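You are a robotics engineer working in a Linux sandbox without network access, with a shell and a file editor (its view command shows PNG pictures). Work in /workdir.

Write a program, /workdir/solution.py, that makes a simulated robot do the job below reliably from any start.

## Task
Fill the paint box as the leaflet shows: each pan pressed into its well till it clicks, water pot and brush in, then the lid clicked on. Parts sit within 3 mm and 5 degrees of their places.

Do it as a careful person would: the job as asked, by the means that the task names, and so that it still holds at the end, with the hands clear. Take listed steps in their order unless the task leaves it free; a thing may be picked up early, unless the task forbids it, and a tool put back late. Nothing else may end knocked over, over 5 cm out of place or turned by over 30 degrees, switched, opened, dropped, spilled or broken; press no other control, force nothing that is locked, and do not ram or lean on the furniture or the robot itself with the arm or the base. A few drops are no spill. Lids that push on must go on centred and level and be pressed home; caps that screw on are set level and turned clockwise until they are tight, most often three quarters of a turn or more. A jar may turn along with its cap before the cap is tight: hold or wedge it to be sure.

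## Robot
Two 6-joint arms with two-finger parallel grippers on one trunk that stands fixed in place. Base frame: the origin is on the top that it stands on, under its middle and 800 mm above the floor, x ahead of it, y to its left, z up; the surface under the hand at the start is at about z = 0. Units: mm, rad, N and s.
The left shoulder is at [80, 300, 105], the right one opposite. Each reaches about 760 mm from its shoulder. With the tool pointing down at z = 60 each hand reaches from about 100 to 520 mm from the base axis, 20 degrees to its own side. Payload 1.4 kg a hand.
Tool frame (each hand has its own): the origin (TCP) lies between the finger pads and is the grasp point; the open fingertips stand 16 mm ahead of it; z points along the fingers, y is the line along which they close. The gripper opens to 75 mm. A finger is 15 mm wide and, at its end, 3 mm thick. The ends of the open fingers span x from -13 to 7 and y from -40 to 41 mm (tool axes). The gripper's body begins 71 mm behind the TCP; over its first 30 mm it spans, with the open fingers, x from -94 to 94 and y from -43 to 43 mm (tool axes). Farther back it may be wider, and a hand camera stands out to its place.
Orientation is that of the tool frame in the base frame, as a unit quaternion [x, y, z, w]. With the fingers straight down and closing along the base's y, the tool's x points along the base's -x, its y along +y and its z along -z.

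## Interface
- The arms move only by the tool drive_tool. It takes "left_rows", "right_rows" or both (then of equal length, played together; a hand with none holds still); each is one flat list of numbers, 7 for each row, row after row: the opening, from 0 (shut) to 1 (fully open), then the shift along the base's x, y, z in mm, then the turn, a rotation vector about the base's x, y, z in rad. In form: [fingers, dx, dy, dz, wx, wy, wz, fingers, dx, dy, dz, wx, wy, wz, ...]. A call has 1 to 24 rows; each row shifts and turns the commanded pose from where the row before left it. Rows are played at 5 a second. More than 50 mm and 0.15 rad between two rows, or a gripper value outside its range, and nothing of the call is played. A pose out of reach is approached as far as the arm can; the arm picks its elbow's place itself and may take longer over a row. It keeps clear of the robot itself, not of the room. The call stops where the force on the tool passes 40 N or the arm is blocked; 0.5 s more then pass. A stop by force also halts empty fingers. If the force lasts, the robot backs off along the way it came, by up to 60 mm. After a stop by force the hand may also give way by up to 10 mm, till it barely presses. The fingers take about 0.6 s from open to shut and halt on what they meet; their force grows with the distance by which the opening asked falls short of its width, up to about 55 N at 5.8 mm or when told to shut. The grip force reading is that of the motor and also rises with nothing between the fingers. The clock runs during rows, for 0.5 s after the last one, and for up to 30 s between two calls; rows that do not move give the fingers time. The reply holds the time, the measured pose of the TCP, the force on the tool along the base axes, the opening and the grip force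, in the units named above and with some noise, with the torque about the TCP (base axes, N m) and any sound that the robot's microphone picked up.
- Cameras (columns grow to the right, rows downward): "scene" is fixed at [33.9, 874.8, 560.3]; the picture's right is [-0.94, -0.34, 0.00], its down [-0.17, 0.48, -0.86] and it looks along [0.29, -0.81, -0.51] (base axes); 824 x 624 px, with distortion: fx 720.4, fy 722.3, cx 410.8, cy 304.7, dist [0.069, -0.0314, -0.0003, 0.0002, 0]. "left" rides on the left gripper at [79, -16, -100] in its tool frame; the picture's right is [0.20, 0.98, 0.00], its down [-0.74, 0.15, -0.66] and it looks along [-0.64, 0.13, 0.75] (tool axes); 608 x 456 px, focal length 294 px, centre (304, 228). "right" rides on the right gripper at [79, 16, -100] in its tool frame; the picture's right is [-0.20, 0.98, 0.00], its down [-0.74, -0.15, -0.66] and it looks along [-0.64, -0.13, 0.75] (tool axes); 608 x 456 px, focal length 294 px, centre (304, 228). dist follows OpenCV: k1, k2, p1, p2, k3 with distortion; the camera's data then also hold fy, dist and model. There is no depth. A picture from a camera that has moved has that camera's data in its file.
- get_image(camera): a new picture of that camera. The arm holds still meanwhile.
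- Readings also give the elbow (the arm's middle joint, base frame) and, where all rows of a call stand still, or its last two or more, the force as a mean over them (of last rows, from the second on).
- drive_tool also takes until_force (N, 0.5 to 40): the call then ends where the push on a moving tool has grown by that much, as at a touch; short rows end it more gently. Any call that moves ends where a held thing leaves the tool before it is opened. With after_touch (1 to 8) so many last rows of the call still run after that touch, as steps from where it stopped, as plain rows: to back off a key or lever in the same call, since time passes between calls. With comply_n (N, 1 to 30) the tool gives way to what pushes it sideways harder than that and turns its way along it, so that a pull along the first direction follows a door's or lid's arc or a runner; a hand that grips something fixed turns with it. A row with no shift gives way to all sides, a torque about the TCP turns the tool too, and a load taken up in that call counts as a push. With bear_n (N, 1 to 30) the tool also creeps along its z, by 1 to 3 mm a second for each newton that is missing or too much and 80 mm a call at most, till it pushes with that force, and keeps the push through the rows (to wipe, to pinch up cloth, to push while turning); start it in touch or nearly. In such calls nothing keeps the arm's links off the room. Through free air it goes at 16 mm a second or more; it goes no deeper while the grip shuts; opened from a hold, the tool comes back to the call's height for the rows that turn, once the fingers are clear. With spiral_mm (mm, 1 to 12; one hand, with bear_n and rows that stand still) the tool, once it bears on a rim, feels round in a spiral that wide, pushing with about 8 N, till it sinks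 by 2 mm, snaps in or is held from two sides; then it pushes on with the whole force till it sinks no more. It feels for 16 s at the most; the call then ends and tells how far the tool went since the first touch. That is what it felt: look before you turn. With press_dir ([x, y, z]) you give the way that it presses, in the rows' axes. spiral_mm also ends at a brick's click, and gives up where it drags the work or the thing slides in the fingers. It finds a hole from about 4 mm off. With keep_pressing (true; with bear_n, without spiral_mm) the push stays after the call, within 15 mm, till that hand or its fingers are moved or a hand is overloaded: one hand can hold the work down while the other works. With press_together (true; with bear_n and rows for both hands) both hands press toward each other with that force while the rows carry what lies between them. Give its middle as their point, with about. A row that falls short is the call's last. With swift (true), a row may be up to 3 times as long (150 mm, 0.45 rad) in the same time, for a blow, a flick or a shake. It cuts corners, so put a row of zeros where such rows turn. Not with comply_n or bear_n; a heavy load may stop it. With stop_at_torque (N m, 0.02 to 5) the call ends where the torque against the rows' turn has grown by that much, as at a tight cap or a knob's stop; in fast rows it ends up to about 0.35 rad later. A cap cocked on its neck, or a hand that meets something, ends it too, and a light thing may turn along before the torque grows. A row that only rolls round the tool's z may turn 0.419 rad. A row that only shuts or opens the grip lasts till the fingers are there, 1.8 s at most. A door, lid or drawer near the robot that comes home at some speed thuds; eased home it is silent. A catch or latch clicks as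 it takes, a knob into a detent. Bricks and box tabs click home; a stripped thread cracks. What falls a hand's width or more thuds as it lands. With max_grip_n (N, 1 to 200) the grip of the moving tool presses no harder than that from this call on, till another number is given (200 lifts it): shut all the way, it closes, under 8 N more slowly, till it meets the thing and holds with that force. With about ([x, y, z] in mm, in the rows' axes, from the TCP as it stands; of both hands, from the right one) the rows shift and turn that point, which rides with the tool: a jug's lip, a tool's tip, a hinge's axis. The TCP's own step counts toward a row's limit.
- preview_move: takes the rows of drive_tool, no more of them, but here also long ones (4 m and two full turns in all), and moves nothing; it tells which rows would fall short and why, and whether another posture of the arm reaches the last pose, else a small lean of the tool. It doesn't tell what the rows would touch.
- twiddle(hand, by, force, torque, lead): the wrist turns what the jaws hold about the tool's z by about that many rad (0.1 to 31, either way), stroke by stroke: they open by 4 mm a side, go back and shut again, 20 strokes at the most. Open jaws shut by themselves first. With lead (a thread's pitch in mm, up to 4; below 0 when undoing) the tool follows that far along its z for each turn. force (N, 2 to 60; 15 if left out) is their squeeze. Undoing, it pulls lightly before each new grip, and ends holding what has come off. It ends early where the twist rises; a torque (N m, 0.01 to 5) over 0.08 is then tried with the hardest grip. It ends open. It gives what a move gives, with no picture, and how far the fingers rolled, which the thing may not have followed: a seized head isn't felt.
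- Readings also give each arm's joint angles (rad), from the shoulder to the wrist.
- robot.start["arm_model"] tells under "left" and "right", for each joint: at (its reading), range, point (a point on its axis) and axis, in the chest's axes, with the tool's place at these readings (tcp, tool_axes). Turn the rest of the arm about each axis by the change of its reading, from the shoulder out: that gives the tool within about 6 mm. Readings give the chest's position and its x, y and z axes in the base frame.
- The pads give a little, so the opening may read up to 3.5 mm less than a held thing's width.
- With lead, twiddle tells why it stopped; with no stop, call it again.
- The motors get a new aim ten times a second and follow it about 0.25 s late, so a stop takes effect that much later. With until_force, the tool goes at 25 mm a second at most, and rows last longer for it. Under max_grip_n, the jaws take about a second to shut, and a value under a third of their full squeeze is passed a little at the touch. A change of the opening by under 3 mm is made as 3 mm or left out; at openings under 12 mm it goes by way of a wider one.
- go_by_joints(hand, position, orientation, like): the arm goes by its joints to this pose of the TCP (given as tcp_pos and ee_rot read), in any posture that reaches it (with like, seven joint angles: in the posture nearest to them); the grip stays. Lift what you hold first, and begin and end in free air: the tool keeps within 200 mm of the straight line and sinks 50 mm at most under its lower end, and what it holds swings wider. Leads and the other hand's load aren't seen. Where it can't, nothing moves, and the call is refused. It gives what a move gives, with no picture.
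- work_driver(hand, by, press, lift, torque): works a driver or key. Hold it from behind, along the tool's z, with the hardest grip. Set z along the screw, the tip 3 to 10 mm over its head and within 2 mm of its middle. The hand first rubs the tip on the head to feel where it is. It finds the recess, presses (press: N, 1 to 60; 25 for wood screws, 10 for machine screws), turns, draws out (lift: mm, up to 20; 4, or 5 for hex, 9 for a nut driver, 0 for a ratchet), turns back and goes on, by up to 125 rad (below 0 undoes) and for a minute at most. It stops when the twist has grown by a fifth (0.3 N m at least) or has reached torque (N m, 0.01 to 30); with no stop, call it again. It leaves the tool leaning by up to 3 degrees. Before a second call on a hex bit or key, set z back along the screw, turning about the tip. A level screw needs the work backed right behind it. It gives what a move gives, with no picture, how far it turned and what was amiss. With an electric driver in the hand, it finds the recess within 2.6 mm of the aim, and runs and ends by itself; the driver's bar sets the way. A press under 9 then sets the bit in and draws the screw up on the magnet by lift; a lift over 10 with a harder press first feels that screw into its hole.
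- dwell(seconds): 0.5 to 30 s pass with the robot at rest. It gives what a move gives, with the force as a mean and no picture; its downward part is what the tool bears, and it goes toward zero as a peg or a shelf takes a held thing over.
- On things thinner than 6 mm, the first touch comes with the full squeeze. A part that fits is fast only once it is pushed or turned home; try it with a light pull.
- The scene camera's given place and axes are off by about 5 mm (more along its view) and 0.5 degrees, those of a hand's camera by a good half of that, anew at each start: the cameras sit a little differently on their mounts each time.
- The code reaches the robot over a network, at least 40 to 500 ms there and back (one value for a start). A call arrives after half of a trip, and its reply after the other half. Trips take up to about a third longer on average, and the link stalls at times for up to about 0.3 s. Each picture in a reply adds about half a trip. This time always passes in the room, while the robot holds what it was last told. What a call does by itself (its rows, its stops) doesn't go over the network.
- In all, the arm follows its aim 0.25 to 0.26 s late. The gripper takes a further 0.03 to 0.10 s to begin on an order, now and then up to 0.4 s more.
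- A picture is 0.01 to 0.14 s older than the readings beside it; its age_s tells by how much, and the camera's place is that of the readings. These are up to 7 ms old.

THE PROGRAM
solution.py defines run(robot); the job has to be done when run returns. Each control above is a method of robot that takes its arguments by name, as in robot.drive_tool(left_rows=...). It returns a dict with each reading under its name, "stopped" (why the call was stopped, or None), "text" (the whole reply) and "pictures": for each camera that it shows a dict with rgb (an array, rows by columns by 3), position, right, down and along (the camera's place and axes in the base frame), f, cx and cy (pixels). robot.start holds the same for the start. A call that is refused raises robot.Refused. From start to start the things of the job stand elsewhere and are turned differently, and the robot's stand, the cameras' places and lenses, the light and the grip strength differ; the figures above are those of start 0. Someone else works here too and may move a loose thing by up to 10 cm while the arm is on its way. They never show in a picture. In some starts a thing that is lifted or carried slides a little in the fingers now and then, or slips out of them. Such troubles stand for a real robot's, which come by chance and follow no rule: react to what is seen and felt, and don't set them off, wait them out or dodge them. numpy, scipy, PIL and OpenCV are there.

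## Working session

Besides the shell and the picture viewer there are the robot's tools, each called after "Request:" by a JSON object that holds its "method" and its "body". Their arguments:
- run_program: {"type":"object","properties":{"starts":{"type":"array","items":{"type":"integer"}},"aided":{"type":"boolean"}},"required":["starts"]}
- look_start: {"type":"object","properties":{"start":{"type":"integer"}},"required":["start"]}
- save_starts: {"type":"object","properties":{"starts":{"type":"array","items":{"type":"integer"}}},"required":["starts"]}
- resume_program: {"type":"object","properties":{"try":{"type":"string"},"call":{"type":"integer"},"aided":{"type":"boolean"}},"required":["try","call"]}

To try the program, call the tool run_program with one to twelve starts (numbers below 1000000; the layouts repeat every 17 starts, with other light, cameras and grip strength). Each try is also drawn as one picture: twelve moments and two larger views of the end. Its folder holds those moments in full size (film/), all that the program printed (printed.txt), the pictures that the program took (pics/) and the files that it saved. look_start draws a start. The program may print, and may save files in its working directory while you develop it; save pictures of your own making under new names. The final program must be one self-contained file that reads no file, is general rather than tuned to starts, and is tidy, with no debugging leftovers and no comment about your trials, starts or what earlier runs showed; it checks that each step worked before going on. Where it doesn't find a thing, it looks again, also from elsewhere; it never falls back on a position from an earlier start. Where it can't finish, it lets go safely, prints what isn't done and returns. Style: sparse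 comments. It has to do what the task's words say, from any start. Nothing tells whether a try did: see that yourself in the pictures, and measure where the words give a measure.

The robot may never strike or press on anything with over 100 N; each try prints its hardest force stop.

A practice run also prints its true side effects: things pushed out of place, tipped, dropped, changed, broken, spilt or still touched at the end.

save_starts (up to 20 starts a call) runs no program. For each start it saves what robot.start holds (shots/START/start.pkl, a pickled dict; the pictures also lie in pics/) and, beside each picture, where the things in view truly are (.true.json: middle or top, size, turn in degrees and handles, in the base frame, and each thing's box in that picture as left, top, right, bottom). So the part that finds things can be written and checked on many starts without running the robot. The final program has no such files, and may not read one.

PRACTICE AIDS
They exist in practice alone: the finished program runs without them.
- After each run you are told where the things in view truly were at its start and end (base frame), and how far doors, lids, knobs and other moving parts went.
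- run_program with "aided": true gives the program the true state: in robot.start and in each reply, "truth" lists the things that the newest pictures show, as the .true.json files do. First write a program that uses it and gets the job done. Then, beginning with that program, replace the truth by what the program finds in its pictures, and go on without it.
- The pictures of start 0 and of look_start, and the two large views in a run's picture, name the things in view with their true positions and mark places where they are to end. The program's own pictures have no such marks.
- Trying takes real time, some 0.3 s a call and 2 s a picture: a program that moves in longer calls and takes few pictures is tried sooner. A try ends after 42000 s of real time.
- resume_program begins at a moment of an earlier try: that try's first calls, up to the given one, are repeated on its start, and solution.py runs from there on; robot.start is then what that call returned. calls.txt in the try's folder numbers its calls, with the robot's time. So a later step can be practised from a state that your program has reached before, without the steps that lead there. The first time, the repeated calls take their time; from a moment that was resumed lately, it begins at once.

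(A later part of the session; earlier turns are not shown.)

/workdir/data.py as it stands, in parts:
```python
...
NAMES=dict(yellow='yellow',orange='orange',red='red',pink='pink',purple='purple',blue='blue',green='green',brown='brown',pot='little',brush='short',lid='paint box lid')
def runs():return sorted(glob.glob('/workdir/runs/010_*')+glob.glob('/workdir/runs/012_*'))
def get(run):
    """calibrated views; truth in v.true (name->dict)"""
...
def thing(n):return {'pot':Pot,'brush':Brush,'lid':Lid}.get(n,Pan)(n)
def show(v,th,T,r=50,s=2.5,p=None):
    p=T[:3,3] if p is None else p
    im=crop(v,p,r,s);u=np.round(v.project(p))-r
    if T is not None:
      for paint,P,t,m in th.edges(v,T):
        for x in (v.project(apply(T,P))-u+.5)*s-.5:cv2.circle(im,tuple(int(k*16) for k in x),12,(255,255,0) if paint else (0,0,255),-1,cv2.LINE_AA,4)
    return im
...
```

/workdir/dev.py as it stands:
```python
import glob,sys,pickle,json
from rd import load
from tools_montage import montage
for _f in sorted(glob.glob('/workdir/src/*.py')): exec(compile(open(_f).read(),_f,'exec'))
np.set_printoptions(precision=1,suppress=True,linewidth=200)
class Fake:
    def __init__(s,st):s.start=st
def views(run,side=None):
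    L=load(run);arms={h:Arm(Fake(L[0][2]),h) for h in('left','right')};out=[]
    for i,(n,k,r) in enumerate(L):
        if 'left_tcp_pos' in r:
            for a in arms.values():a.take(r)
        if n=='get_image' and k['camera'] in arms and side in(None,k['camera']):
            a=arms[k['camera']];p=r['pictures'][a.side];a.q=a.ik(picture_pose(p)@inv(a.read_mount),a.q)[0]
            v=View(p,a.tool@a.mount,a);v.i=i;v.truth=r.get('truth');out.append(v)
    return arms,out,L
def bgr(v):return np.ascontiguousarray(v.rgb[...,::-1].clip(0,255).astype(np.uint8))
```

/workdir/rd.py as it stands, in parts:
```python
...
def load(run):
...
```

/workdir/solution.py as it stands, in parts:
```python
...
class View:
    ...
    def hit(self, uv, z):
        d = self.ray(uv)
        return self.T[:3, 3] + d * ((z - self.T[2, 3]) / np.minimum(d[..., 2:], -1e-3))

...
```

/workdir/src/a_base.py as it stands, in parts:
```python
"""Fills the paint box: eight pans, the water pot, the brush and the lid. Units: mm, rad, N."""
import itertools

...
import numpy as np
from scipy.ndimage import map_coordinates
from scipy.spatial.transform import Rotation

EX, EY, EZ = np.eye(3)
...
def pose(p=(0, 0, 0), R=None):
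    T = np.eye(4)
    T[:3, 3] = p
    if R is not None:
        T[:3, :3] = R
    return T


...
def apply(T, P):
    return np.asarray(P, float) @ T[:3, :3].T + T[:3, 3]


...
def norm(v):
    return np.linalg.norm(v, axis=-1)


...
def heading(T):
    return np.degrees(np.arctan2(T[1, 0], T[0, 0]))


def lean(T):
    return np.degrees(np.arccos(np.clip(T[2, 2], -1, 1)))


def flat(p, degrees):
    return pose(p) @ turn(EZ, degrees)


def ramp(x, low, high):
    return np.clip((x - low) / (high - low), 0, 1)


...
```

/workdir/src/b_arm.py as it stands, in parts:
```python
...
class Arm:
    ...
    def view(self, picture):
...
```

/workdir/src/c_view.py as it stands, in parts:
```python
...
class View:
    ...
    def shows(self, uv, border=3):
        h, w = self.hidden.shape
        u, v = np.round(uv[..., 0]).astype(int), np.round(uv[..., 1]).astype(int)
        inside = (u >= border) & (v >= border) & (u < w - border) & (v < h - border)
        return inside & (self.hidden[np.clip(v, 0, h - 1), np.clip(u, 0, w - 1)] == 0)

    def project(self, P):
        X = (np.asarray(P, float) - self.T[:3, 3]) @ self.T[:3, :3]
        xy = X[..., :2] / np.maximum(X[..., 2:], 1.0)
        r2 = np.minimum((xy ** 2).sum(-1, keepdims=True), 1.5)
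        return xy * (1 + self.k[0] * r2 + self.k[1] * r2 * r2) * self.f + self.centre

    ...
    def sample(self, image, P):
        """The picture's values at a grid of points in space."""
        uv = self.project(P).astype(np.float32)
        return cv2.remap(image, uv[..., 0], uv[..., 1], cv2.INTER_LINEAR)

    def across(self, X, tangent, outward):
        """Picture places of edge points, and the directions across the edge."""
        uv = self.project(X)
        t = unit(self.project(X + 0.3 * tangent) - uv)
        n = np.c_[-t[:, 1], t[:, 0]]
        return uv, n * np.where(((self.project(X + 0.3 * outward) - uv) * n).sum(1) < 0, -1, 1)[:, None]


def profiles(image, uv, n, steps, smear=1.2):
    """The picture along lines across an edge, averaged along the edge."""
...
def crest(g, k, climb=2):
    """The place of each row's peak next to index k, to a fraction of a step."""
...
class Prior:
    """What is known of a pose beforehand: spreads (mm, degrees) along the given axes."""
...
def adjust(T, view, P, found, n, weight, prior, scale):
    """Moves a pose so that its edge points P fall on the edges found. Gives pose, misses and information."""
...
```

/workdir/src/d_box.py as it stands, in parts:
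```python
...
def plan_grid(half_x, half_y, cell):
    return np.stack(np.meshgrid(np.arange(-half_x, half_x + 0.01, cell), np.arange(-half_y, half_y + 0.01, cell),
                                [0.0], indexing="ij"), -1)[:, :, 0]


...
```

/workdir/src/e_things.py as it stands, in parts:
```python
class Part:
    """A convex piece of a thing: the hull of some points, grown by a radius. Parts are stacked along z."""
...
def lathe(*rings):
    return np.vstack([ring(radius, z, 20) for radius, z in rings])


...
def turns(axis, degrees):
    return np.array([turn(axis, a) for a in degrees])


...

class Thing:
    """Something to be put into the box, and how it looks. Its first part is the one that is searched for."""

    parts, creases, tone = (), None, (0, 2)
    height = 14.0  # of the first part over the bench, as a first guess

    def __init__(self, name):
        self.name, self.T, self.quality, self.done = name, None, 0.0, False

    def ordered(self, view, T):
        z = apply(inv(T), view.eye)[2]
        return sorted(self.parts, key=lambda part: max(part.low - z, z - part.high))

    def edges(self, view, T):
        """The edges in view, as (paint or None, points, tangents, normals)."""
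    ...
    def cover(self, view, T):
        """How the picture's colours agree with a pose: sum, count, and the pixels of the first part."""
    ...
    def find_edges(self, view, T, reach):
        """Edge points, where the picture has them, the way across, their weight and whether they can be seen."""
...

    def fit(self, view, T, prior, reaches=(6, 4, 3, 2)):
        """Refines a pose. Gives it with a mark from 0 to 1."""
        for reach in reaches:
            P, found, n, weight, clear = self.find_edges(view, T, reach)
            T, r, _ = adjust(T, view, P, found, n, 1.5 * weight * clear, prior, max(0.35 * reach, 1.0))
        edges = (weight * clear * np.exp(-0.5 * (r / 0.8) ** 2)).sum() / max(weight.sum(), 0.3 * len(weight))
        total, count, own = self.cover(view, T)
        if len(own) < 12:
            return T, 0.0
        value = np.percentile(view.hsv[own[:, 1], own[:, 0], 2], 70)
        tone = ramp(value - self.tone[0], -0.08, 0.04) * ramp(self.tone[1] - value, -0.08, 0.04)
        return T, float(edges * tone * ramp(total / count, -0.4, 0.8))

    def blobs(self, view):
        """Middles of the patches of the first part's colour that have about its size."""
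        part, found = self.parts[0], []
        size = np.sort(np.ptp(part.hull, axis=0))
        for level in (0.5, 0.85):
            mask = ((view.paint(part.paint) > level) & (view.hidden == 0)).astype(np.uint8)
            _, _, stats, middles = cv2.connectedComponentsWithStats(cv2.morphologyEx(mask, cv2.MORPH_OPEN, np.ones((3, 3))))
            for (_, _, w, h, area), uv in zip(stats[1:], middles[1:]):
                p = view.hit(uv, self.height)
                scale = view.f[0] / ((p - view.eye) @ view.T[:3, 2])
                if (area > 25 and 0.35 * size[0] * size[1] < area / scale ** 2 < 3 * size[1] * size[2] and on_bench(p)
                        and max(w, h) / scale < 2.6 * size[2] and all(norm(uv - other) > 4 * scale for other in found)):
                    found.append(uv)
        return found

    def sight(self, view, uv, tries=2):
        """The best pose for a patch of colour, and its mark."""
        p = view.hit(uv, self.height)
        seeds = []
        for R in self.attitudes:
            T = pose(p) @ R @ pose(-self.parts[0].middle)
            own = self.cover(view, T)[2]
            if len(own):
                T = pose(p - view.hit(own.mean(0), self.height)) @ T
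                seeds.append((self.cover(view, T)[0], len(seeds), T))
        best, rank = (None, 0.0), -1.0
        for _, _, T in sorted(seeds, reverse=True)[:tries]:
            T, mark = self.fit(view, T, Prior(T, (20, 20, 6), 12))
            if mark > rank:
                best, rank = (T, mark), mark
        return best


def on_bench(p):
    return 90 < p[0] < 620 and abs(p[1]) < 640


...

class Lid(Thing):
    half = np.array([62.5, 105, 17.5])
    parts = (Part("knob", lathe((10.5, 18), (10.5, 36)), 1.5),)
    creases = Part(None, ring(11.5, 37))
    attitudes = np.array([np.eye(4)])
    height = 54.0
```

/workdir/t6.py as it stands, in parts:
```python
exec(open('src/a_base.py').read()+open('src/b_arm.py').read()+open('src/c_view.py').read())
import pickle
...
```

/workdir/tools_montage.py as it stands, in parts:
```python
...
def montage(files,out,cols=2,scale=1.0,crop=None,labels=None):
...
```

View /workdir/tmp/m.png

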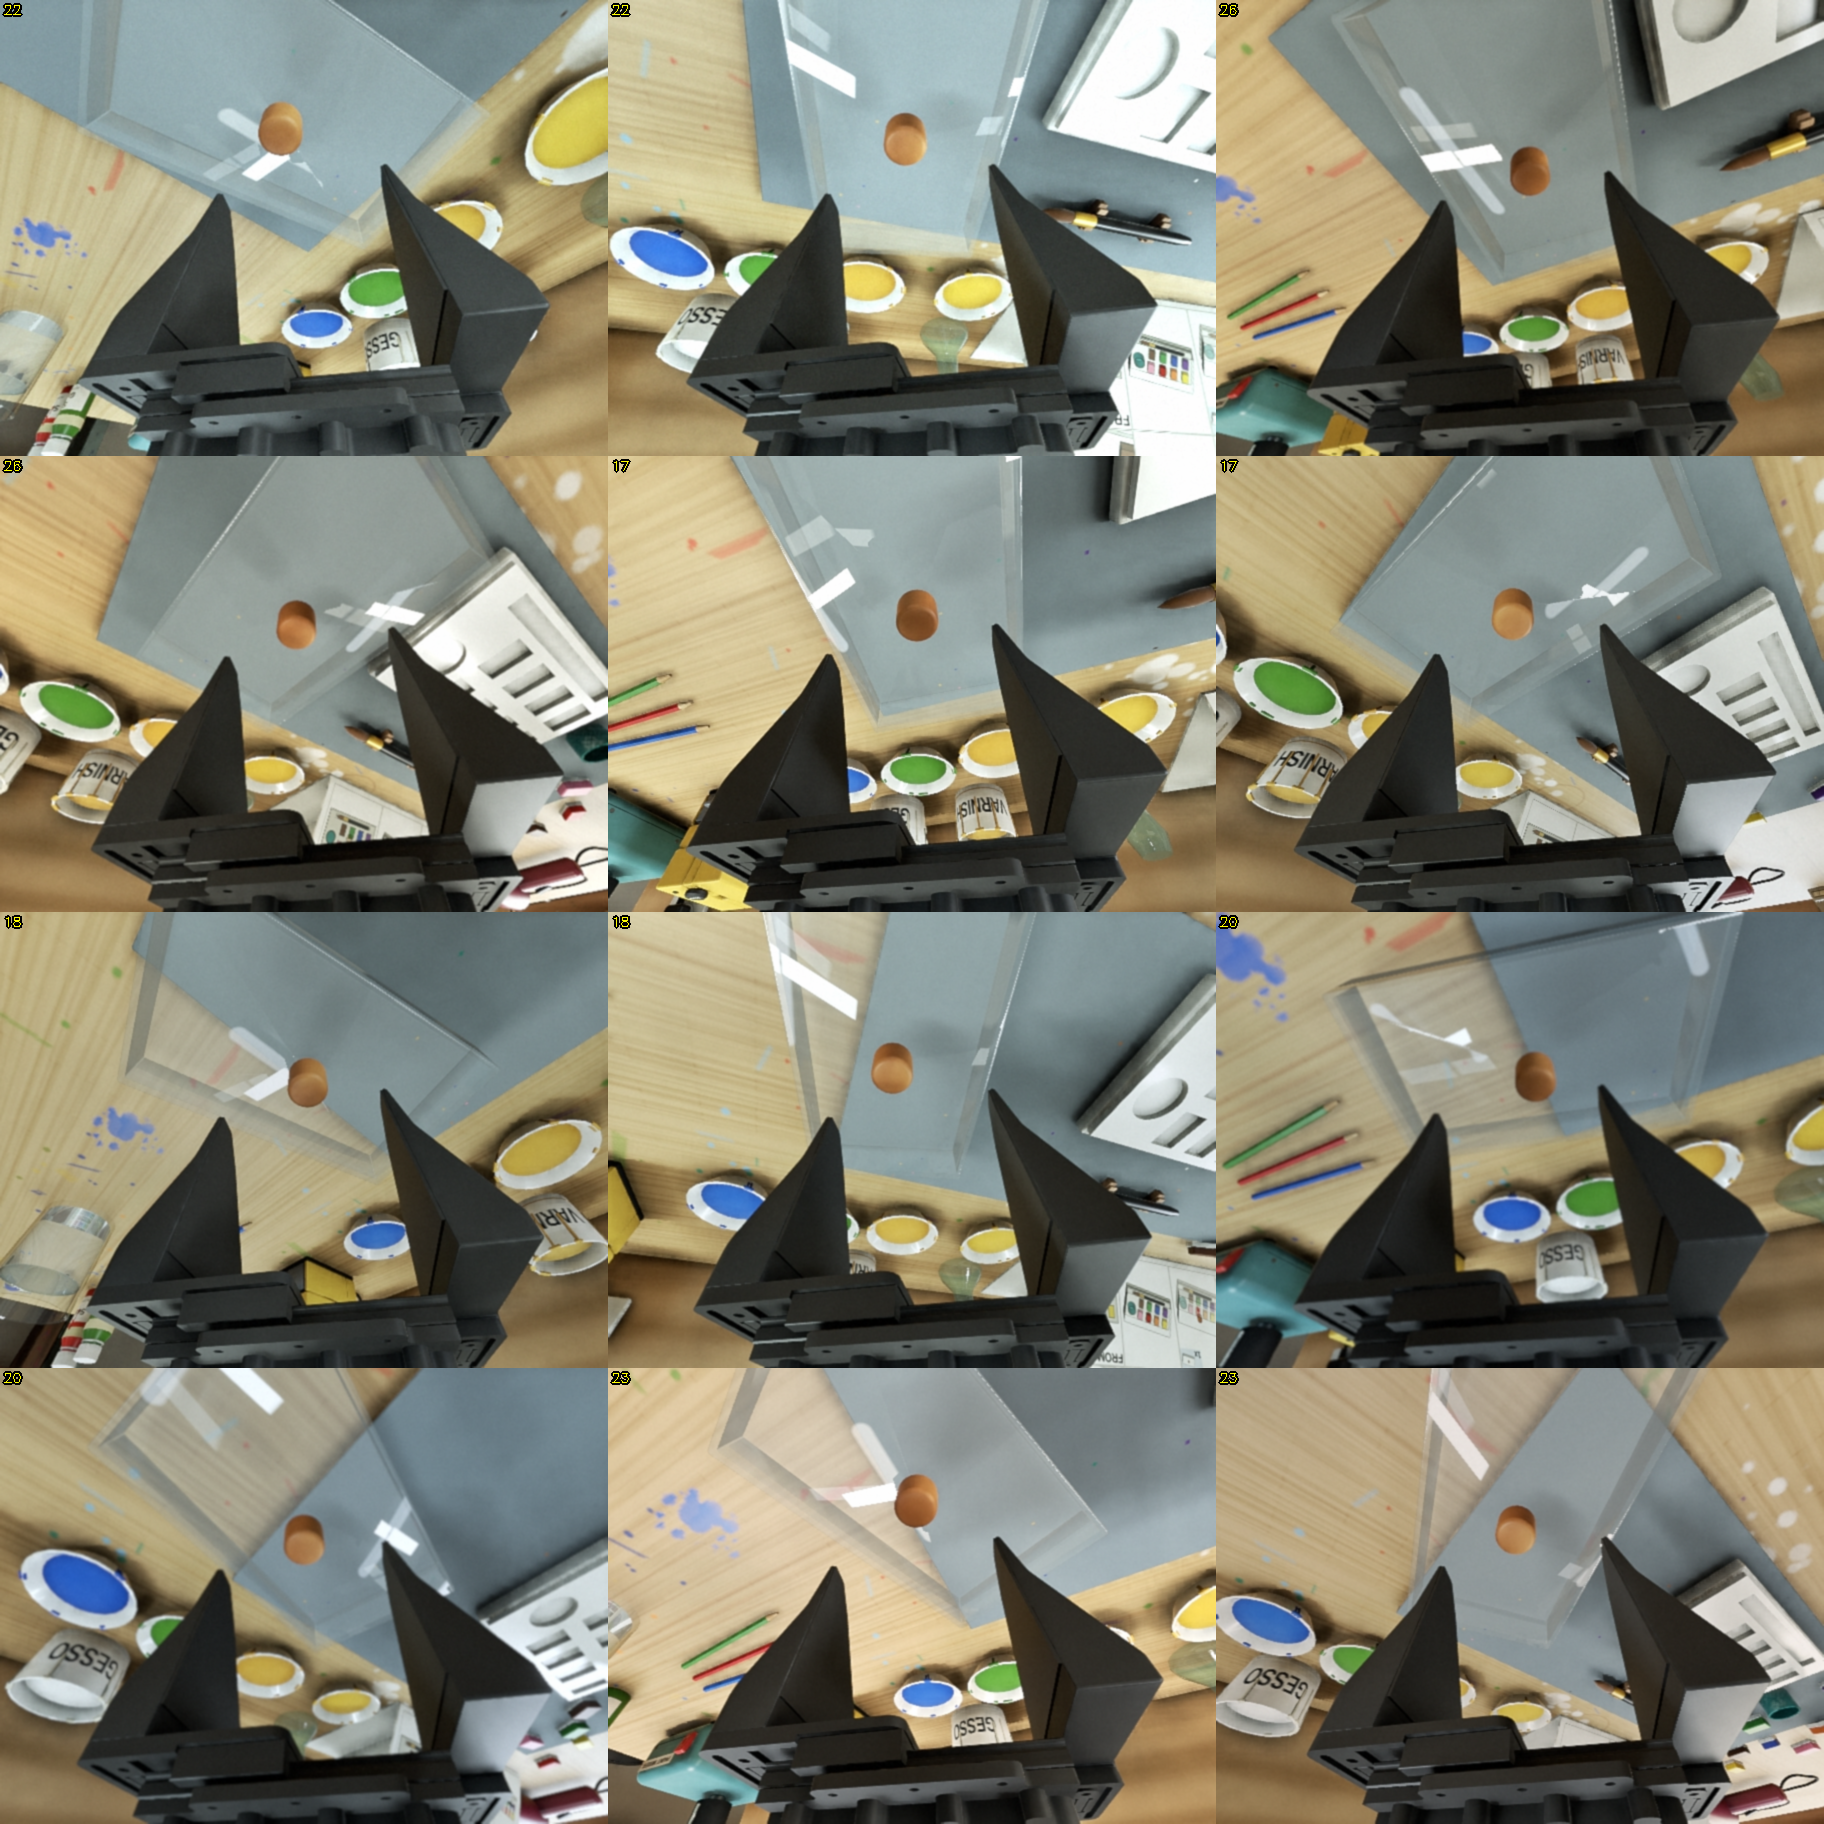

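```bash
cd /workdir && cat > t16.py <<'E'
from data import *
import time
rows=[]
def stats(th,v,T):
    P,found,n,w,clear=th.find_edges(v,T,2);r=((v.project(apply(T,P))-found)*n).sum(1)
    good=(w*clear*np.exp(-.5*(r/.8)**2)).sum();tot,cnt,own=th.cover(v,T)
    return good,w.sum(),tot,cnt
for run in runs():
    arms,V,S,box,cbox,st=get(run)
    for v in V:
        n=v.target
        if n in(None,'brush','lid'):continue
        th=thing(n);t=v.true[n];B=[uv for uv in th.blobs(v) if norm(v.hit(uv,14)[:2]-t['centre'][:2])<45]
        if not B:continue
        uv=B[0];p=v.hit(uv,th.height);seeds=[]
        for R in th.attitudes:
            T=pose(p)@R@pose(-th.parts[0].middle);own=th.cover(v,T)[2]
            if len(own):
                T=pose(p-v.hit(own.mean(0),th.height))@T;seeds.append((th.cover(v,T)[0],len(seeds),T))
        seeds=[s[2] for s in sorted(seeds,reverse=True)]
        H=[]
        for k,T in [(0,T) for T in seeds if lean(T)<1][:2]+[(1,T) for T in seeds][:10]:
            T,m=th.fit(v,T,Prior(T,(20,20,6),12 if k else (1,1,12)))
            H.append((k,m,lean(T),T[2,3]-t['centre'][2],(heading(T)-t['yaw']+90)%180-90,*stats(th,v,T)))
        rows.append((run[-2:],n,t['tilt'],np.array(H)))
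pickle.dump(rows,open('tmp/h.pkl','wb'))
E
time python t16.py; cat > t17.py <<'E'
import pickle,numpy as np
rows=pickle.load(open('tmp/h.pkl','rb'))
def ev(f,show=False):
    bad=0;marg=[]
    for r,n,tilt,H in rows:
        s=f(H);h=H[s.argmax()];ok=abs(H[:,2]-tilt)<7
        if ok.any() and (~ok).any():marg.append(s[ok].max()-s[~ok].max())
        if abs(h[2]-tilt)>7:
            bad+=1
            if show:print(r,n,tilt,h.round(2),'| right:',H[ok][s[ok].argmax()].round(2) if ok.any() else None)
    return bad,np.sort(marg)[:8].round(2)
np.set_printoptions(suppress=True,linewidth=200)
for b in(0,.05,.1,.15):
  print(b,'mark',ev(lambda H:H[:,1]+b*(H[:,0]==0)))
  for pen in(0,.3,.6):
    print(b,pen,ev(lambda H:(H[:,5]-pen*(H[:,6]-H[:,5]))/H[:,6].max()+b*(H[:,0]==0)),ev(lambda H:(H[:,5]-pen*(H[:,6]-H[:,5]))/H[:,6].max()+.5*H[:,7]/H[:,8].max()+b*(H[:,0]==0)))
ev(lambda H:(H[:,5]-.3*(H[:,6]-H[:,5]))/H[:,6].max()+.5*H[:,7]/H[:,8].max()+.05*(H[:,0]==0),True)
dz=[H[H[:,0]==0][H[H[:,0]==0][:,1].argmax()][3] for r,n,t,H in rows if t==0 and n!='pot'];print(np.mean(dz),np.std(dz))
E
python t17.py
```

```text
0 mark (13, array([-0.17, -0.15, -0.08, -0.08, -0.06, -0.04, -0.03, -0.02]))
0 0 (4, array([-0.13, -0.08, -0.07, -0.  ,  0.  ,  0.02,  0.02,  0.02])) (5, array([-0.14, -0.09, -0.07, -0.02, -0.01,  0.02,  0.02,  0.03]))
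0 0.3 (4, array([-0.18, -0.1 , -0.09, -0.  ,  0.  ,  0.03,  0.03,  0.04])) (5, array([-0.19, -0.11, -0.09, -0.02, -0.01,  0.03,  0.04,  0.04]))
0 0.6 (4, array([-0.23, -0.12, -0.11, -0.01,  0.  ,  0.03,  0.04,  0.04])) (5, array([-0.23, -0.13, -0.11, -0.02, -0.02,  0.01,  0.03,  0.04]))
0.05 mark (11, array([-0.12, -0.1 , -0.06, -0.05, -0.04, -0.04, -0.02, -0.01]))
0.05 0 (3, array([-0.08, -0.07, -0.06,  0.01,  0.03,  0.04,  0.04,  0.05])) (3, array([-0.09, -0.07, -0.07,  0.  ,  0.03,  0.03,  0.05,  0.06]))
0.05 0.3 (4, array([-0.13, -0.09, -0.09, -0.  ,  0.03,  0.05,  0.05,  0.06])) (4, array([-0.14, -0.1 , -0.09, -0.01,  0.03,  0.04,  0.04,  0.06]))
0.05 0.6 (4, array([-0.18, -0.12, -0.11, -0.01,  0.04,  0.04,  0.05,  0.05])) (4, array([-0.18, -0.13, -0.11, -0.02,  0.01,  0.03,  0.04,  0.05]))
0.1 mark (8, array([-0.07, -0.06, -0.05, -0.04, -0.02, -0.01, -0.  , -0.  ]))
0.1 0 (3, array([-0.11, -0.03, -0.01,  0.03,  0.04,  0.04,  0.04,  0.06])) (3, array([-0.07, -0.04, -0.02,  0.05,  0.06,  0.06,  0.07,  0.08]))
0.1 0.3 (3, array([-0.09, -0.08, -0.04,  0.05,  0.07,  0.07,  0.08,  0.08])) (3, array([-0.09, -0.09, -0.05,  0.04,  0.04,  0.08,  0.08,  0.08]))
0.1 0.6 (3, array([-0.13, -0.11, -0.07,  0.04,  0.04,  0.07,  0.07,  0.09])) (3, array([-0.13, -0.11, -0.09,  0.01,  0.03,  0.04,  0.08,  0.08]))
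0.15 mark (6, array([-0.06, -0.04, -0.02, -0.02, -0.01, -0.  ,  0.  ,  0.02]))
0.15 0 (4, array([-0.16, -0.02, -0.01, -0.01,  0.02,  0.03,  0.03,  0.04])) (1, array([-0.11,  0.01,  0.01,  0.01,  0.03,  0.04,  0.07,  0.08]))
0.15 0.3 (2, array([-0.12, -0.03,  0.01,  0.03,  0.03,  0.06,  0.06,  0.07])) (3, array([-0.09, -0.04, -0.  ,  0.04,  0.05,  0.06,  0.08,  0.09]))
0.15 0.6 (3, array([-0.11, -0.08, -0.02,  0.04,  0.07,  0.07,  0.09,  0.09])) (3, array([-0.11, -0.08, -0.04,  0.01,  0.04,  0.08,  0.1 ,  0.12]))
17 orange 34 [   1.      0.91   25.32    0.68    0.4    55.34   62.   2027.49 2222.  ] | right: [   1.      0.93   28.23    1.03    0.11   50.06   61.5  2022.63 2215.  ]
18 yellow 0 [   1.      0.82    7.06   -1.43   -0.13   75.39   87.5  2162.87 2846.  ] | right: [   1.      0.81    4.72   -1.05   -1.86   75.34   88.5  2118.84 2834.  ]
29 yellow 0 [   1.      0.91    8.2    -4.74    0.83   80.62   89.   2486.5  2851.  ] | right: [   0.      0.76    1.11   -2.32   -0.19   68.41   90.5  2437.98 2872.  ]
29 blue 0 [   1.      0.95    7.11   -6.85    0.9    82.7    87.5  2405.78 2760.  ] | right: [   0.      0.84    0.7    -5.     -0.41   73.06   87.   2333.66 2738.  ]
-2.0063292443522354 1.7885140153826622
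real	0m25.704s
user	0m25.479s
sys	0m0.815s
```

```bash
cd /workdir
cat > t18.py <<'E'
from data import *
o=[]
for run in runs()[:10]:
    arms,V,S,box,cbox,st=get(run)
    for v in [v for v in V if v.target=='lid'][:1]:
        t=v.true['lid'];th=thing('lid');B=[uv for uv in th.blobs(v) if norm(v.hit(uv,54)[:2]-t['centre'][:2])<45]
        T,m=th.sight(v,B[0]);print(run[-2:],round(m,2),T[:3,3]-t['centre'],lean(T),t['size'],t['yaw'],t['tilt'])
        p=v.hit(v.project(apply(T,(0,0,27))),54)-[0,0,10]
        F=flat(p,t['yaw']+90)
        im=v.sample(v.rgb,apply(F,plan_grid(85,130,.5)));g=np.log(im.sum(2)+30);g=g-cv2.GaussianBlur(g,(0,0),8)
        g=cv2.cvtColor((128+g*900).clip(0,255).astype(np.uint8),cv2.COLOR_GRAY2BGR)
        for x in(-62.5,62.5):
            for y in(-105,105):cv2.drawMarker(g,(int((y+130)*2),int((x+85)*2)),(0,0,255),cv2.MARKER_CROSS,10)
        o.append(g)
montage(o[:9],'tmp/m.png',3)
E
python t18.py
```

```text
22 0.8 [-14.2  -4.4 -15.5] 1.2002335385951124 [210.0, 125.0, 55.0] -170.0 0
26 0.9 [ 13.7   8.2 -15.6] 2.3427321623260142 [210.0, 125.0, 55.0] 174.0 0
17 0.92 [  4.2   6.4 -13. ] 1.5593664115977022 [210.0, 125.0, 55.0] -5.0 0
18 0.95 [ -0.2 -10.1 -13.8] 1.8017027847215017 [210.0, 125.0, 55.0] -166.0 0
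20 0.92 [ 13.    9.7 -12.3] 1.7773171053677574 [210.0, 125.0, 55.0] -103.0 0
23 0.93 [ -2.    0.7 -16.3] 3.4861833455778446 [210.0, 125.0, 55.0] -158.0 5
29 0.95 [-13.8  -7.5 -18.5] 2.4667583938344473 [210.0, 125.0, 55.0] -73.0 0
30 0.97 [  6.9  -4.7 -15. ] 1.0785278481697678 [210.0, 125.0, 55.0] 65.0 0
32 0.98 [  1.1   0.2 -13.1] 1.7086577148096573 [210.0, 125.0, 55.0] -31.0 0
33 0.99 [  8.3   5.4 -15.6] 2.6002169157380064 [210.0, 125.0, 55.0] 67.0 0
```

View /workdir/tmp/m.png

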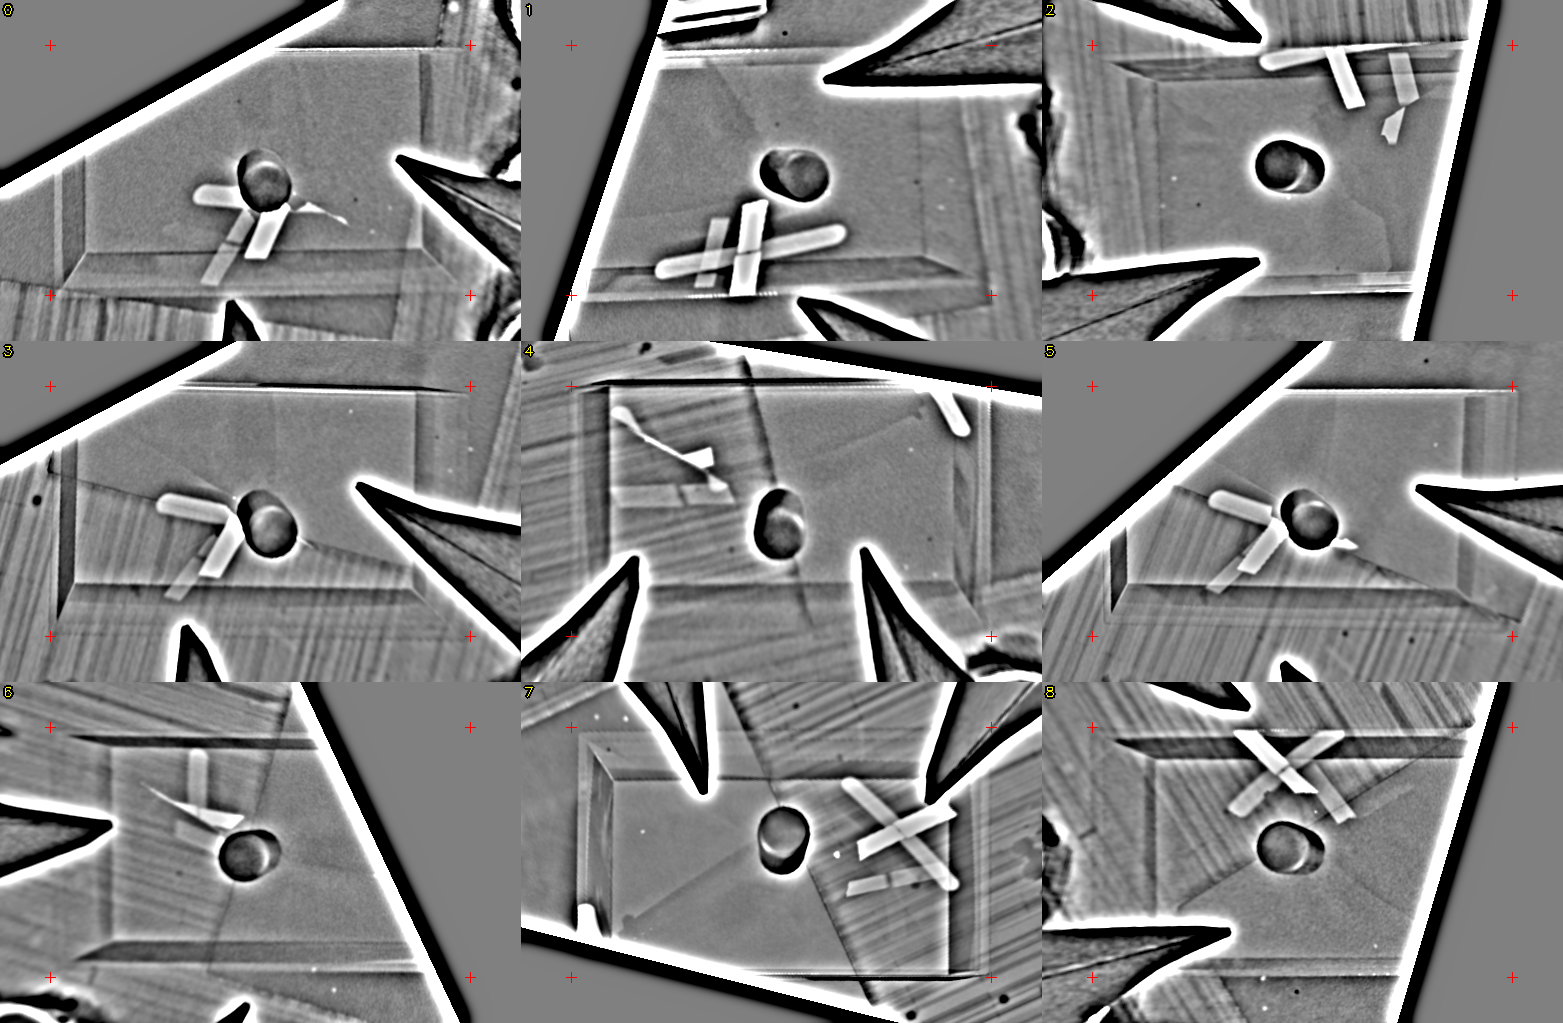

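```bash
cd /workdir && python - <<'E'
s=open('src/e_things.py').read()
old=s[s.index('    def fit(self, view, T, prior, reaches=(6, 4, 3, 2)):'):s.index('    def blobs(self, view):')]
new='''    def fit(self, view, T, prior, reaches=(6, 4, 3, 2)):
        """Refines a pose."""
        for reach in reaches:
            P, found, n, weight, clear = self.find_edges(view, T, reach)
            T, r, _ = adjust(T, view, P, found, n, 1.5 * weight * clear, prior, max(0.35 * reach, 1.0))
        edges = (weight * clear * np.exp(-0.5 * (r / 0.8) ** 2)).sum()
        total, count, own = self.cover(view, T)
        if len(own) < 12:
            return Sighting(T, 0.0, 0.0, view)
        value = np.percentile(view.hsv[own[:, 1], own[:, 0], 2], 70)
        colour = ramp(value - self.tone[0], -0.08, 0.04) * ramp(self.tone[1] - value, -0.08, 0.04)
        colour *= ramp(total / count, -0.4, 0.8)
        return Sighting(T, float(colour * edges / max(weight.sum(), 0.45 * len(weight))), float(edges * colour ** 0.5), view)

'''
s=s.replace(old,new)
old=s[s.index('    def sight(self, view, uv, tries=2):'):s.index('def on_bench(p):')]
new='''    def promise(self, view, T):
        return self.cover(view, T)[0]

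    def sight(self, view, uv, tries=2):
        """The best pose for a patch of colour. Slight tilts are taken for level."""
        p = view.hit(uv, self.height)
        seeds = []
        for R in self.attitudes:
            T = pose(p) @ R @ pose(-self.parts[0].middle)
            own = self.cover(view, T)[2]
            if len(own):
                seeds.append(pose(p - view.hit(own.mean(0), self.height)) @ T)
        seeds.sort(key=lambda T: -self.promise(view, T))
        free = [self.fit(view, T, Prior(T, (20, 20, 6), self.sway)) for T in seeds[:tries]]
        level = [T for T in seeds if lean(T) < 1][:1] + [flat(s.T[:3, 3], heading(s.T)) for s in free if lean(s.T) < self.slight]
        level = [self.fit(view, T, Prior(T, (20, 20, 6), (0.5, 0.5, 12))) for T in level[:3]]
        return max(level + [s for s in free if lean(s.T) >= self.slight], default=Sighting(None, 0.0, 0.0, view),
                   key=lambda s: s.edges * (1.1 if lean(s.T) < self.slight else 1))


'''
s=s.replace(old,new)
s=s.replace('''class Thing:
''','''Sighting = collections.namedtuple("Sighting", "T mark edges view")  # the mark runs from 0 to 1


class Thing:
''')
s=s.replace('''    height = 14.0  # of the first part over the bench, as a first guess
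''','''    height = 14.0  # of the first part over the bench, as a first guess
    sway, slight = 12, 11  # degrees
''')
old=s[s.index('class Lid(Thing):'):]
new='''class Lid(Thing):
    """It is clear: only its knob has a colour, and its walls show as faint straight lines."""

    half = np.array([62.5, 105, 17.5])
    parts = (Part("knob", lathe((10.2, 19), (10.2, 36)), 1.5),)
    attitudes = turns(EZ, range(0, 180, 3))
    height, sway, slight = 54.0, (4, 4, 6), 2.5

    def wall_edges(self, view, T, reach):
        P, m = [], []
        for half, z in (((60.5, 103), -17.5), (self.half[:2], 17.5)):
            for axis, s in itertools.product((0, 1), (1, -1)):
                for t in np.linspace(-1, 1, 5 + 3 * (1 - axis)) * (half[1 - axis] - 16):
                    m.append(s * np.eye(3)[axis])
                    P.append(m[-1] * half[axis] + t * np.eye(3)[1 - axis] + z * EZ)
        P, m = np.array(P), np.array(m)
        X, along = apply(T, P), np.cross(m, EZ) @ T[:3, :3].T
        uv, n = view.across(X, along, m @ T[:3, :3].T)
        steps = np.arange(-reach - 2, reach + 2.01, 0.5)
        p = np.log(profiles(view.rgb, uv, n, steps, 10.8).sum(2) + 30)
        slope = p[:, :-4] - p[:, 4:]
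        inside = (P[:, 2] < 0) & (((view.project(X + 35 * T[:3, 2]) - uv) * n).sum(1) > 5)
        slope = np.where(inside[:, None], slope, abs(slope))
        strength = slope / (abs(slope) + 0.03)
        k = (strength[:, 2:-2] * np.exp(-0.5 * (steps[4:-4] / reach) ** 2)).argmax(1) + 2
        found = uv + n * (steps[2] + 0.5 * crest(slope, k))[:, None]
        shown = np.all([view.shows(view.project(X + t * along) + a * n) for t in (-9, 0, 9) for a in (-3, 3)], 0)
        return P, found, n, shown * np.where(inside, 3.0, 1.0), ramp(strength[np.arange(len(P)), k], 0.15, 0.5)

    def find_edges(self, view, T, reach):
        knob = super().find_edges(view, T, reach)
        knob[3] = 0.5 * knob[3]
        return [np.concatenate(pair) for pair in zip(knob, self.wall_edges(view, T, 1.3 * reach))]

    def promise(self, view, T):
        _, _, _, weight, clear = self.wall_edges(view, T, 4)
        return weight @ (clear - 0.4)
'''
s=s.replace(old,new)
open('src/e_things.py','w').write(s)
s=open('src/a_base.py').read().replace('import itertools','import collections\nimport itertools').replace('from scipy.ndimage import map_coordinates\n','')
open('src/a_base.py','w').write(s)
E
cat > t19.py <<'E'
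from data import *
import time
o=[];t0=time.time()
for run in runs():
    arms,V,S,box,cbox,st=get(run)
    for v in [v for v in V if v.arm.side=='right']:
        if 'lid' not in v.true:continue
        t=v.true['lid'];th=thing('lid');B=[uv for uv in th.blobs(v) if norm(v.hit(uv,54)[:2]-t['centre'][:2])<45]
        if not B:continue
        s=th.sight(v,B[0],6);T=s.T;dy=(heading(T)-90-t['yaw']+90)%180-90
        print(run[-2:],v.target,f'{s.mark:.2f} {s.edges:.0f} d {norm(v.eye-T[:3,3]):.0f}',T[:3,3]-t['centre']+[0,0,10],f'lean {lean(T):.1f} dyaw {dy:.1f}','***'*int(abs(dy)>3))
        if v.target=='lid':
            im=bgr(v);P,f,n,w,c=th.find_edges(v,T,2)
            for x,y,k in zip(v.project(apply(T,P)),f,w*c):
                cv2.circle(im,tuple((x*16).astype(int)),20,(0,0,255),-1,cv2.LINE_AA,4)
                if k>.2:cv2.circle(im,tuple((y*16).astype(int)),14,(0,255,0),-1,cv2.LINE_AA,4)
            o.append(im[:330])
print(time.time()-t0);montage(o[:9],'tmp/m.png',3)
E
python t19.py
```

```text
22 None 0.60 33 d 315 [-6.8  2.6  0.7] lean 0.3 dyaw 0.9 
22 None 0.63 55 d 228 [-13.9  -2.2  -1.5] lean 0.5 dyaw 0.7 
22 lid 0.79 68 d 201 [-14.8  -3.6  -3.6] lean 1.0 dyaw 0.6 
22 lid 0.78 60 d 203 [-11.6  -1.4  -2.6] lean 0.7 dyaw 0.7 
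26 None 0.54 28 d 287 [13.7 14.   1.1] lean 0.4 dyaw 6.9 ***
26 None 0.60 60 d 253 [12.5 10.3 -5.4] lean 0.3 dyaw 2.0 
26 lid 0.68 56 d 208 [11.6  9.1 -4. ] lean 1.0 dyaw 1.9 
26 lid 0.77 64 d 211 [13.5  9.1 -4.1] lean 0.6 dyaw 2.3 
17 None 0.62 27 d 305 [-0.1 11.6  2.7] lean 4.4 dyaw 41.0 ***
17 None 0.89 59 d 211 [ 4.7  5.2 -2.4] lean 0.2 dyaw 1.3 
17 None 0.37 28 d 301 [ 0.4  4.1 -0. ] lean 0.2 dyaw 1.9 
17 lid 0.73 56 d 201 [ 2.5  6.8 -1.7] lean 0.2 dyaw 1.8 
17 lid 0.76 62 d 203 [ 2.9  5.9 -1.4] lean 0.2 dyaw 1.8 
18 None 0.63 29 d 348 [-4.4 -5.7 -1.6] lean 0.2 dyaw -0.8 
18 None 0.48 49 d 218 [-2.2 -8.2 -0.8] lean 0.9 dyaw -1.5 
18 lid 0.86 75 d 208 [-1.3 -8.9 -2.2] lean 0.8 dyaw -1.2 
18 lid 0.79 65 d 206 [-1.  -8.1 -2.6] lean 0.7 dyaw -1.1 
20 None 0.91 69 d 217 [8.9 8.5 0.8] lean 0.6 dyaw -0.0 
20 None 0.78 52 d 246 [13.   9.3  2.6] lean 0.8 dyaw 0.5 
20 None 0.47 31 d 315 [8.4 3.2 0.6] lean 0.5 dyaw 0.9 
20 lid 0.80 71 d 205 [10.8 10.4  0.5] lean 0.7 dyaw 0.3 
20 lid 0.83 68 d 206 [12.   8.8 -1. ] lean 0.6 dyaw 0.5 
23 None 0.45 43 d 268 [-4.1 -0.9 -4.7] lean 1.5 dyaw 0.4 
23 lid 0.84 66 d 202 [-3.2  1.2 -4.3] lean 3.5 dyaw -0.0 
23 lid 0.79 66 d 211 [-1.7  1.8 -4.5] lean 3.9 dyaw 0.4 
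29 None 0.57 30 d 362 [-10.9  -4.5   0.2] lean 0.3 dyaw -0.4 
29 None 0.82 70 d 228 [-15.1  -6.3  -4.8] lean 1.4 dyaw -0.3 
29 lid 0.82 68 d 201 [-14.5  -6.8  -7.6] lean 1.7 dyaw -0.7 
29 lid 0.75 69 d 197 [-12.3  -5.7  -4.4] lean 0.9 dyaw -0.2 
30 None 0.85 77 d 245 [ 7.2 -4.4 -3.7] lean 0.8 dyaw 0.3 
30 lid 0.86 72 d 204 [ 6.  -4.1 -3.5] lean 0.9 dyaw -0.2 
30 lid 0.87 71 d 212 [ 6.7 -3.4 -3.8] lean 0.6 dyaw 0.3 
32 None 0.80 45 d 374 [ 3.1  0.8 -0.2] lean 0.2 dyaw 0.3 
32 None 0.87 73 d 230 [ 0.4  0.1 -2.4] lean 0.5 dyaw 0.4 
32 lid 0.85 69 d 206 [ 0.4  0.8 -2.6] lean 0.7 dyaw 0.4 
32 lid 0.77 61 d 210 [ 2.   1.9 -0.9] lean 0.5 dyaw 0.6 
33 None 0.45 19 d 355 [ 5.  13.9  2.3] lean 0.5 dyaw -59.9 ***
33 None 0.86 58 d 215 [ 6.8  8.5 -3. ] lean 1.3 dyaw 1.2 
33 None 0.70 64 d 278 [ 8.5  6.1 -3.6] lean 0.7 dyaw 1.3 
33 lid 0.74 61 d 199 [ 5.6  8.6 -0.6] lean 0.8 dyaw 1.6 
33 lid 0.87 74 d 207 [ 6.8  7.7 -4. ] lean 1.0 dyaw 1.5 
13.375178813934326
```

View /workdir/tmp/m.png

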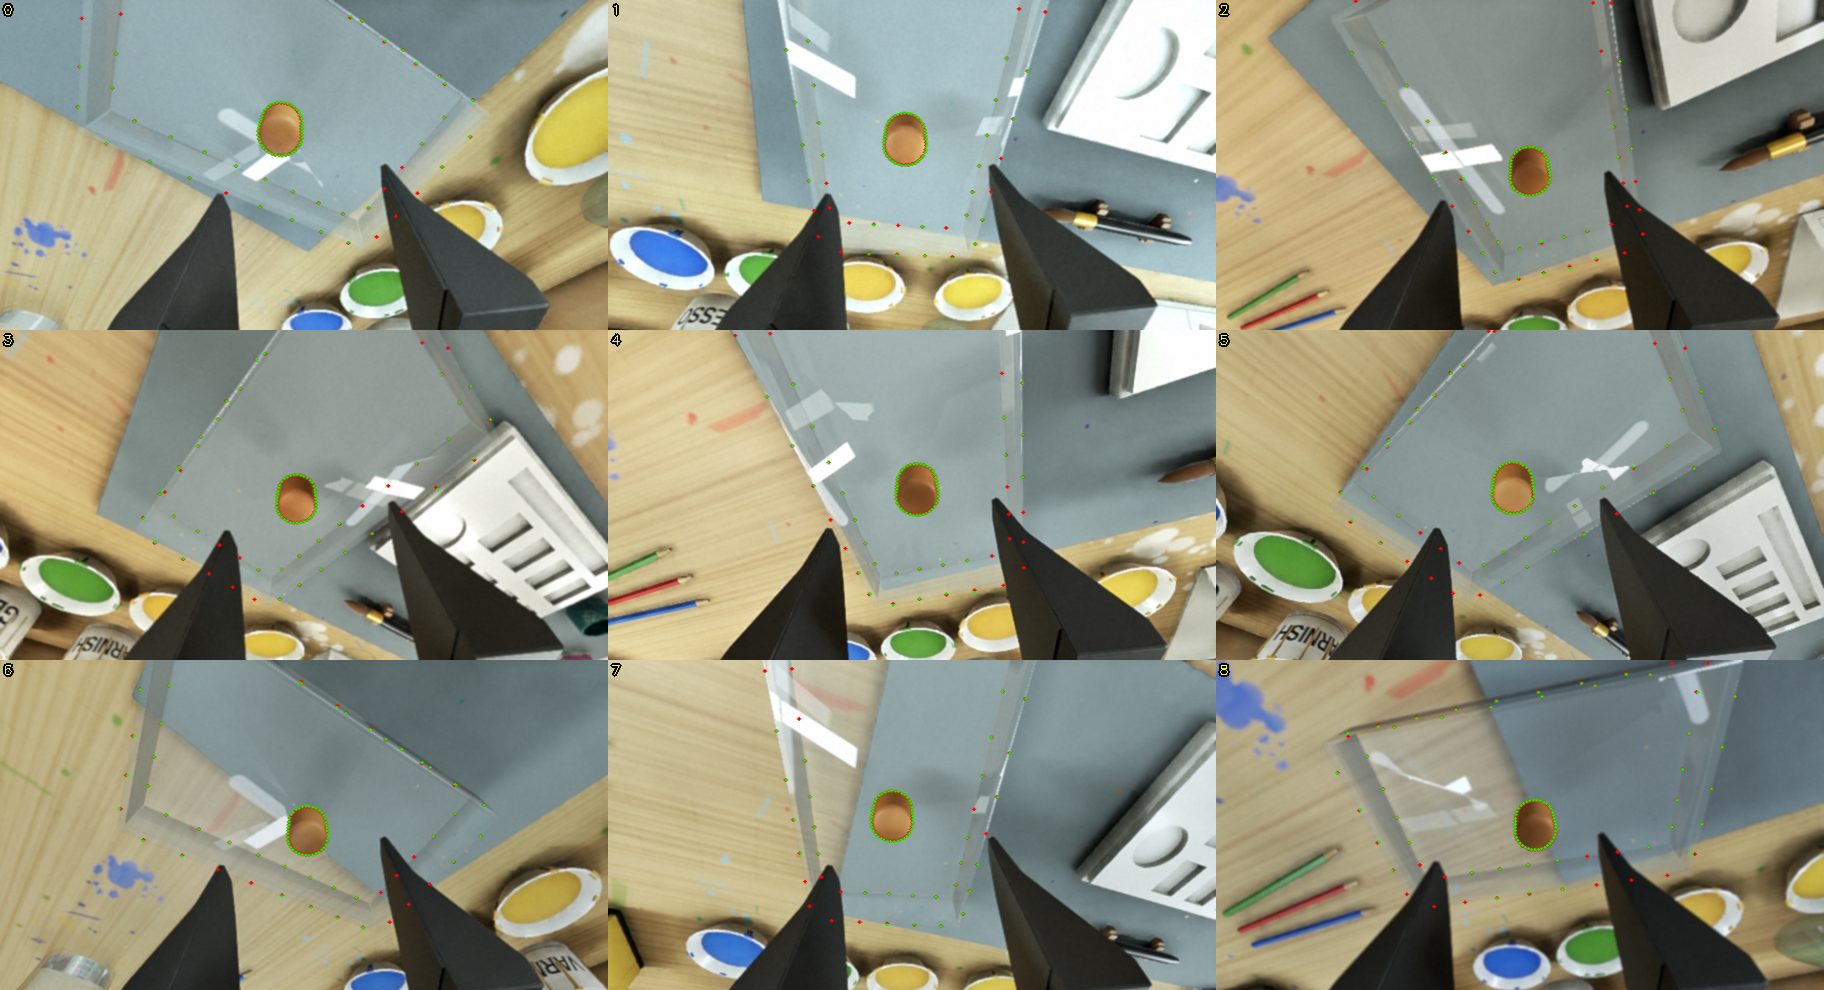

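```bash
cd /workdir && cat > t20.py <<'E'
from data import *
import time
o=[];lab=[];t0=time.time();R=[]
for run in runs():
    arms,V,S,box,cbox,st=get(run)
    S[-1].true=V[0].true;S[-1].arm=None
    for v in [S[-1]]+[v for v in V if v.target is None]+[v for v in V if v.target=='brush']:
        for n in NAMES:
            if n not in v.true:continue
            th=thing(n);t=v.true[n];c=np.array(t['centre'])
            for uv in th.blobs(v):
                s=th.sight(v,uv,2)
                if s.T is None:continue
                ok=norm(s.T[:2,3]-c[:2])<(45 if v.arm is None else 30);d=norm(v.eye-s.T[:3,3])
                R.append((run[-2:],v.arm is None,n,ok,s.mark,d,s.edges,s.T[2,3],lean(s.T),t['tilt']))
                if not ok and s.mark>.35:o.append(show(v,th,s.T,40,1.5));lab.append(f"{run[-2:]}{n[:3]} {s.mark:.2f} {d:.0f}")
print(time.time()-t0,len(o));montage(o[:84],'tmp/m.png',14,labels=lab)
for sc in(True,False):
  for n in NAMES:
    T=np.array([r[4] for r in R if r[1]==sc and r[2]==n and r[3]]);F=np.array([r[4] for r in R if r[1]==sc and r[2]==n and not r[3]]+[0])
    print(sc,n,len(T),(100*np.percentile(T,[0,10,50,90])).round() if len(T) else None,'false',len(F)-1,(100*np.sort(F)[::-1][:6]).round())
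E
python t20.py
```

```text
188.2338671684265 154
True yellow 10 [23. 34. 64. 72.] false 25 [35. 34. 34. 29. 28. 25.]
True orange 10 [56. 57. 78. 86.] false 31 [52. 51. 46. 44. 33. 28.]
True red 9 [38. 40. 55. 66.] false 15 [36. 27. 17. 17. 17. 10.]
True pink 11 [17. 22. 70. 83.] false 16 [53. 32. 30. 30. 28. 27.]
True purple 10 [43. 47. 67. 80.] false 0 [0]
True blue 10 [25. 29. 60. 74.] false 12 [51. 40. 36. 35. 31. 31.]
True green 9 [39. 52. 60. 72.] false 15 [49. 46. 42. 41. 41. 33.]
True brown 10 [21. 22. 37. 63.] false 53 [55. 48. 30. 29. 26. 22.]
True pot 11 [13. 40. 63. 80.] false 0 [0]
True brush 5 [12. 15. 27. 49.] false 15 [19. 15.  6.  3.  0.  0.]
True lid 6 [37. 43. 55. 73.] false 33 [40. 36. 32. 31. 31. 28.]
False yellow 52 [ 3. 17. 54. 78.] false 186 [59. 52. 48. 45. 44. 44.]
False orange 47 [ 0. 11. 54. 90.] false 306 [50. 46. 44. 41. 41. 40.]
False red 62 [10. 27. 68. 87.] false 84 [52. 46. 43. 42. 42. 40.]
False pink 73 [11. 26. 67. 85.] false 63 [78. 52. 47. 41. 40. 40.]
False purple 46 [18. 33. 70. 90.] false 37 [40. 34. 34. 34. 33. 33.]
False blue 66 [ 4. 24. 68. 86.] false 88 [74. 60. 60. 54. 48. 48.]
False green 78 [ 2. 20. 68. 87.] false 117 [60. 58. 57. 56. 56. 53.]
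False brown 69 [ 4. 15. 53. 78.] false 310 [64. 52. 48. 47. 44. 44.]
False pot 69 [ 2. 33. 76. 85.] false 1 [9. 0.]
False brush 112 [ 2. 18. 39. 58.] false 158 [17. 14. 10.  8.  7.  6.]
False lid 25 [26. 45. 60. 87.] false 242 [59. 51. 45. 43. 43. 42.]
```

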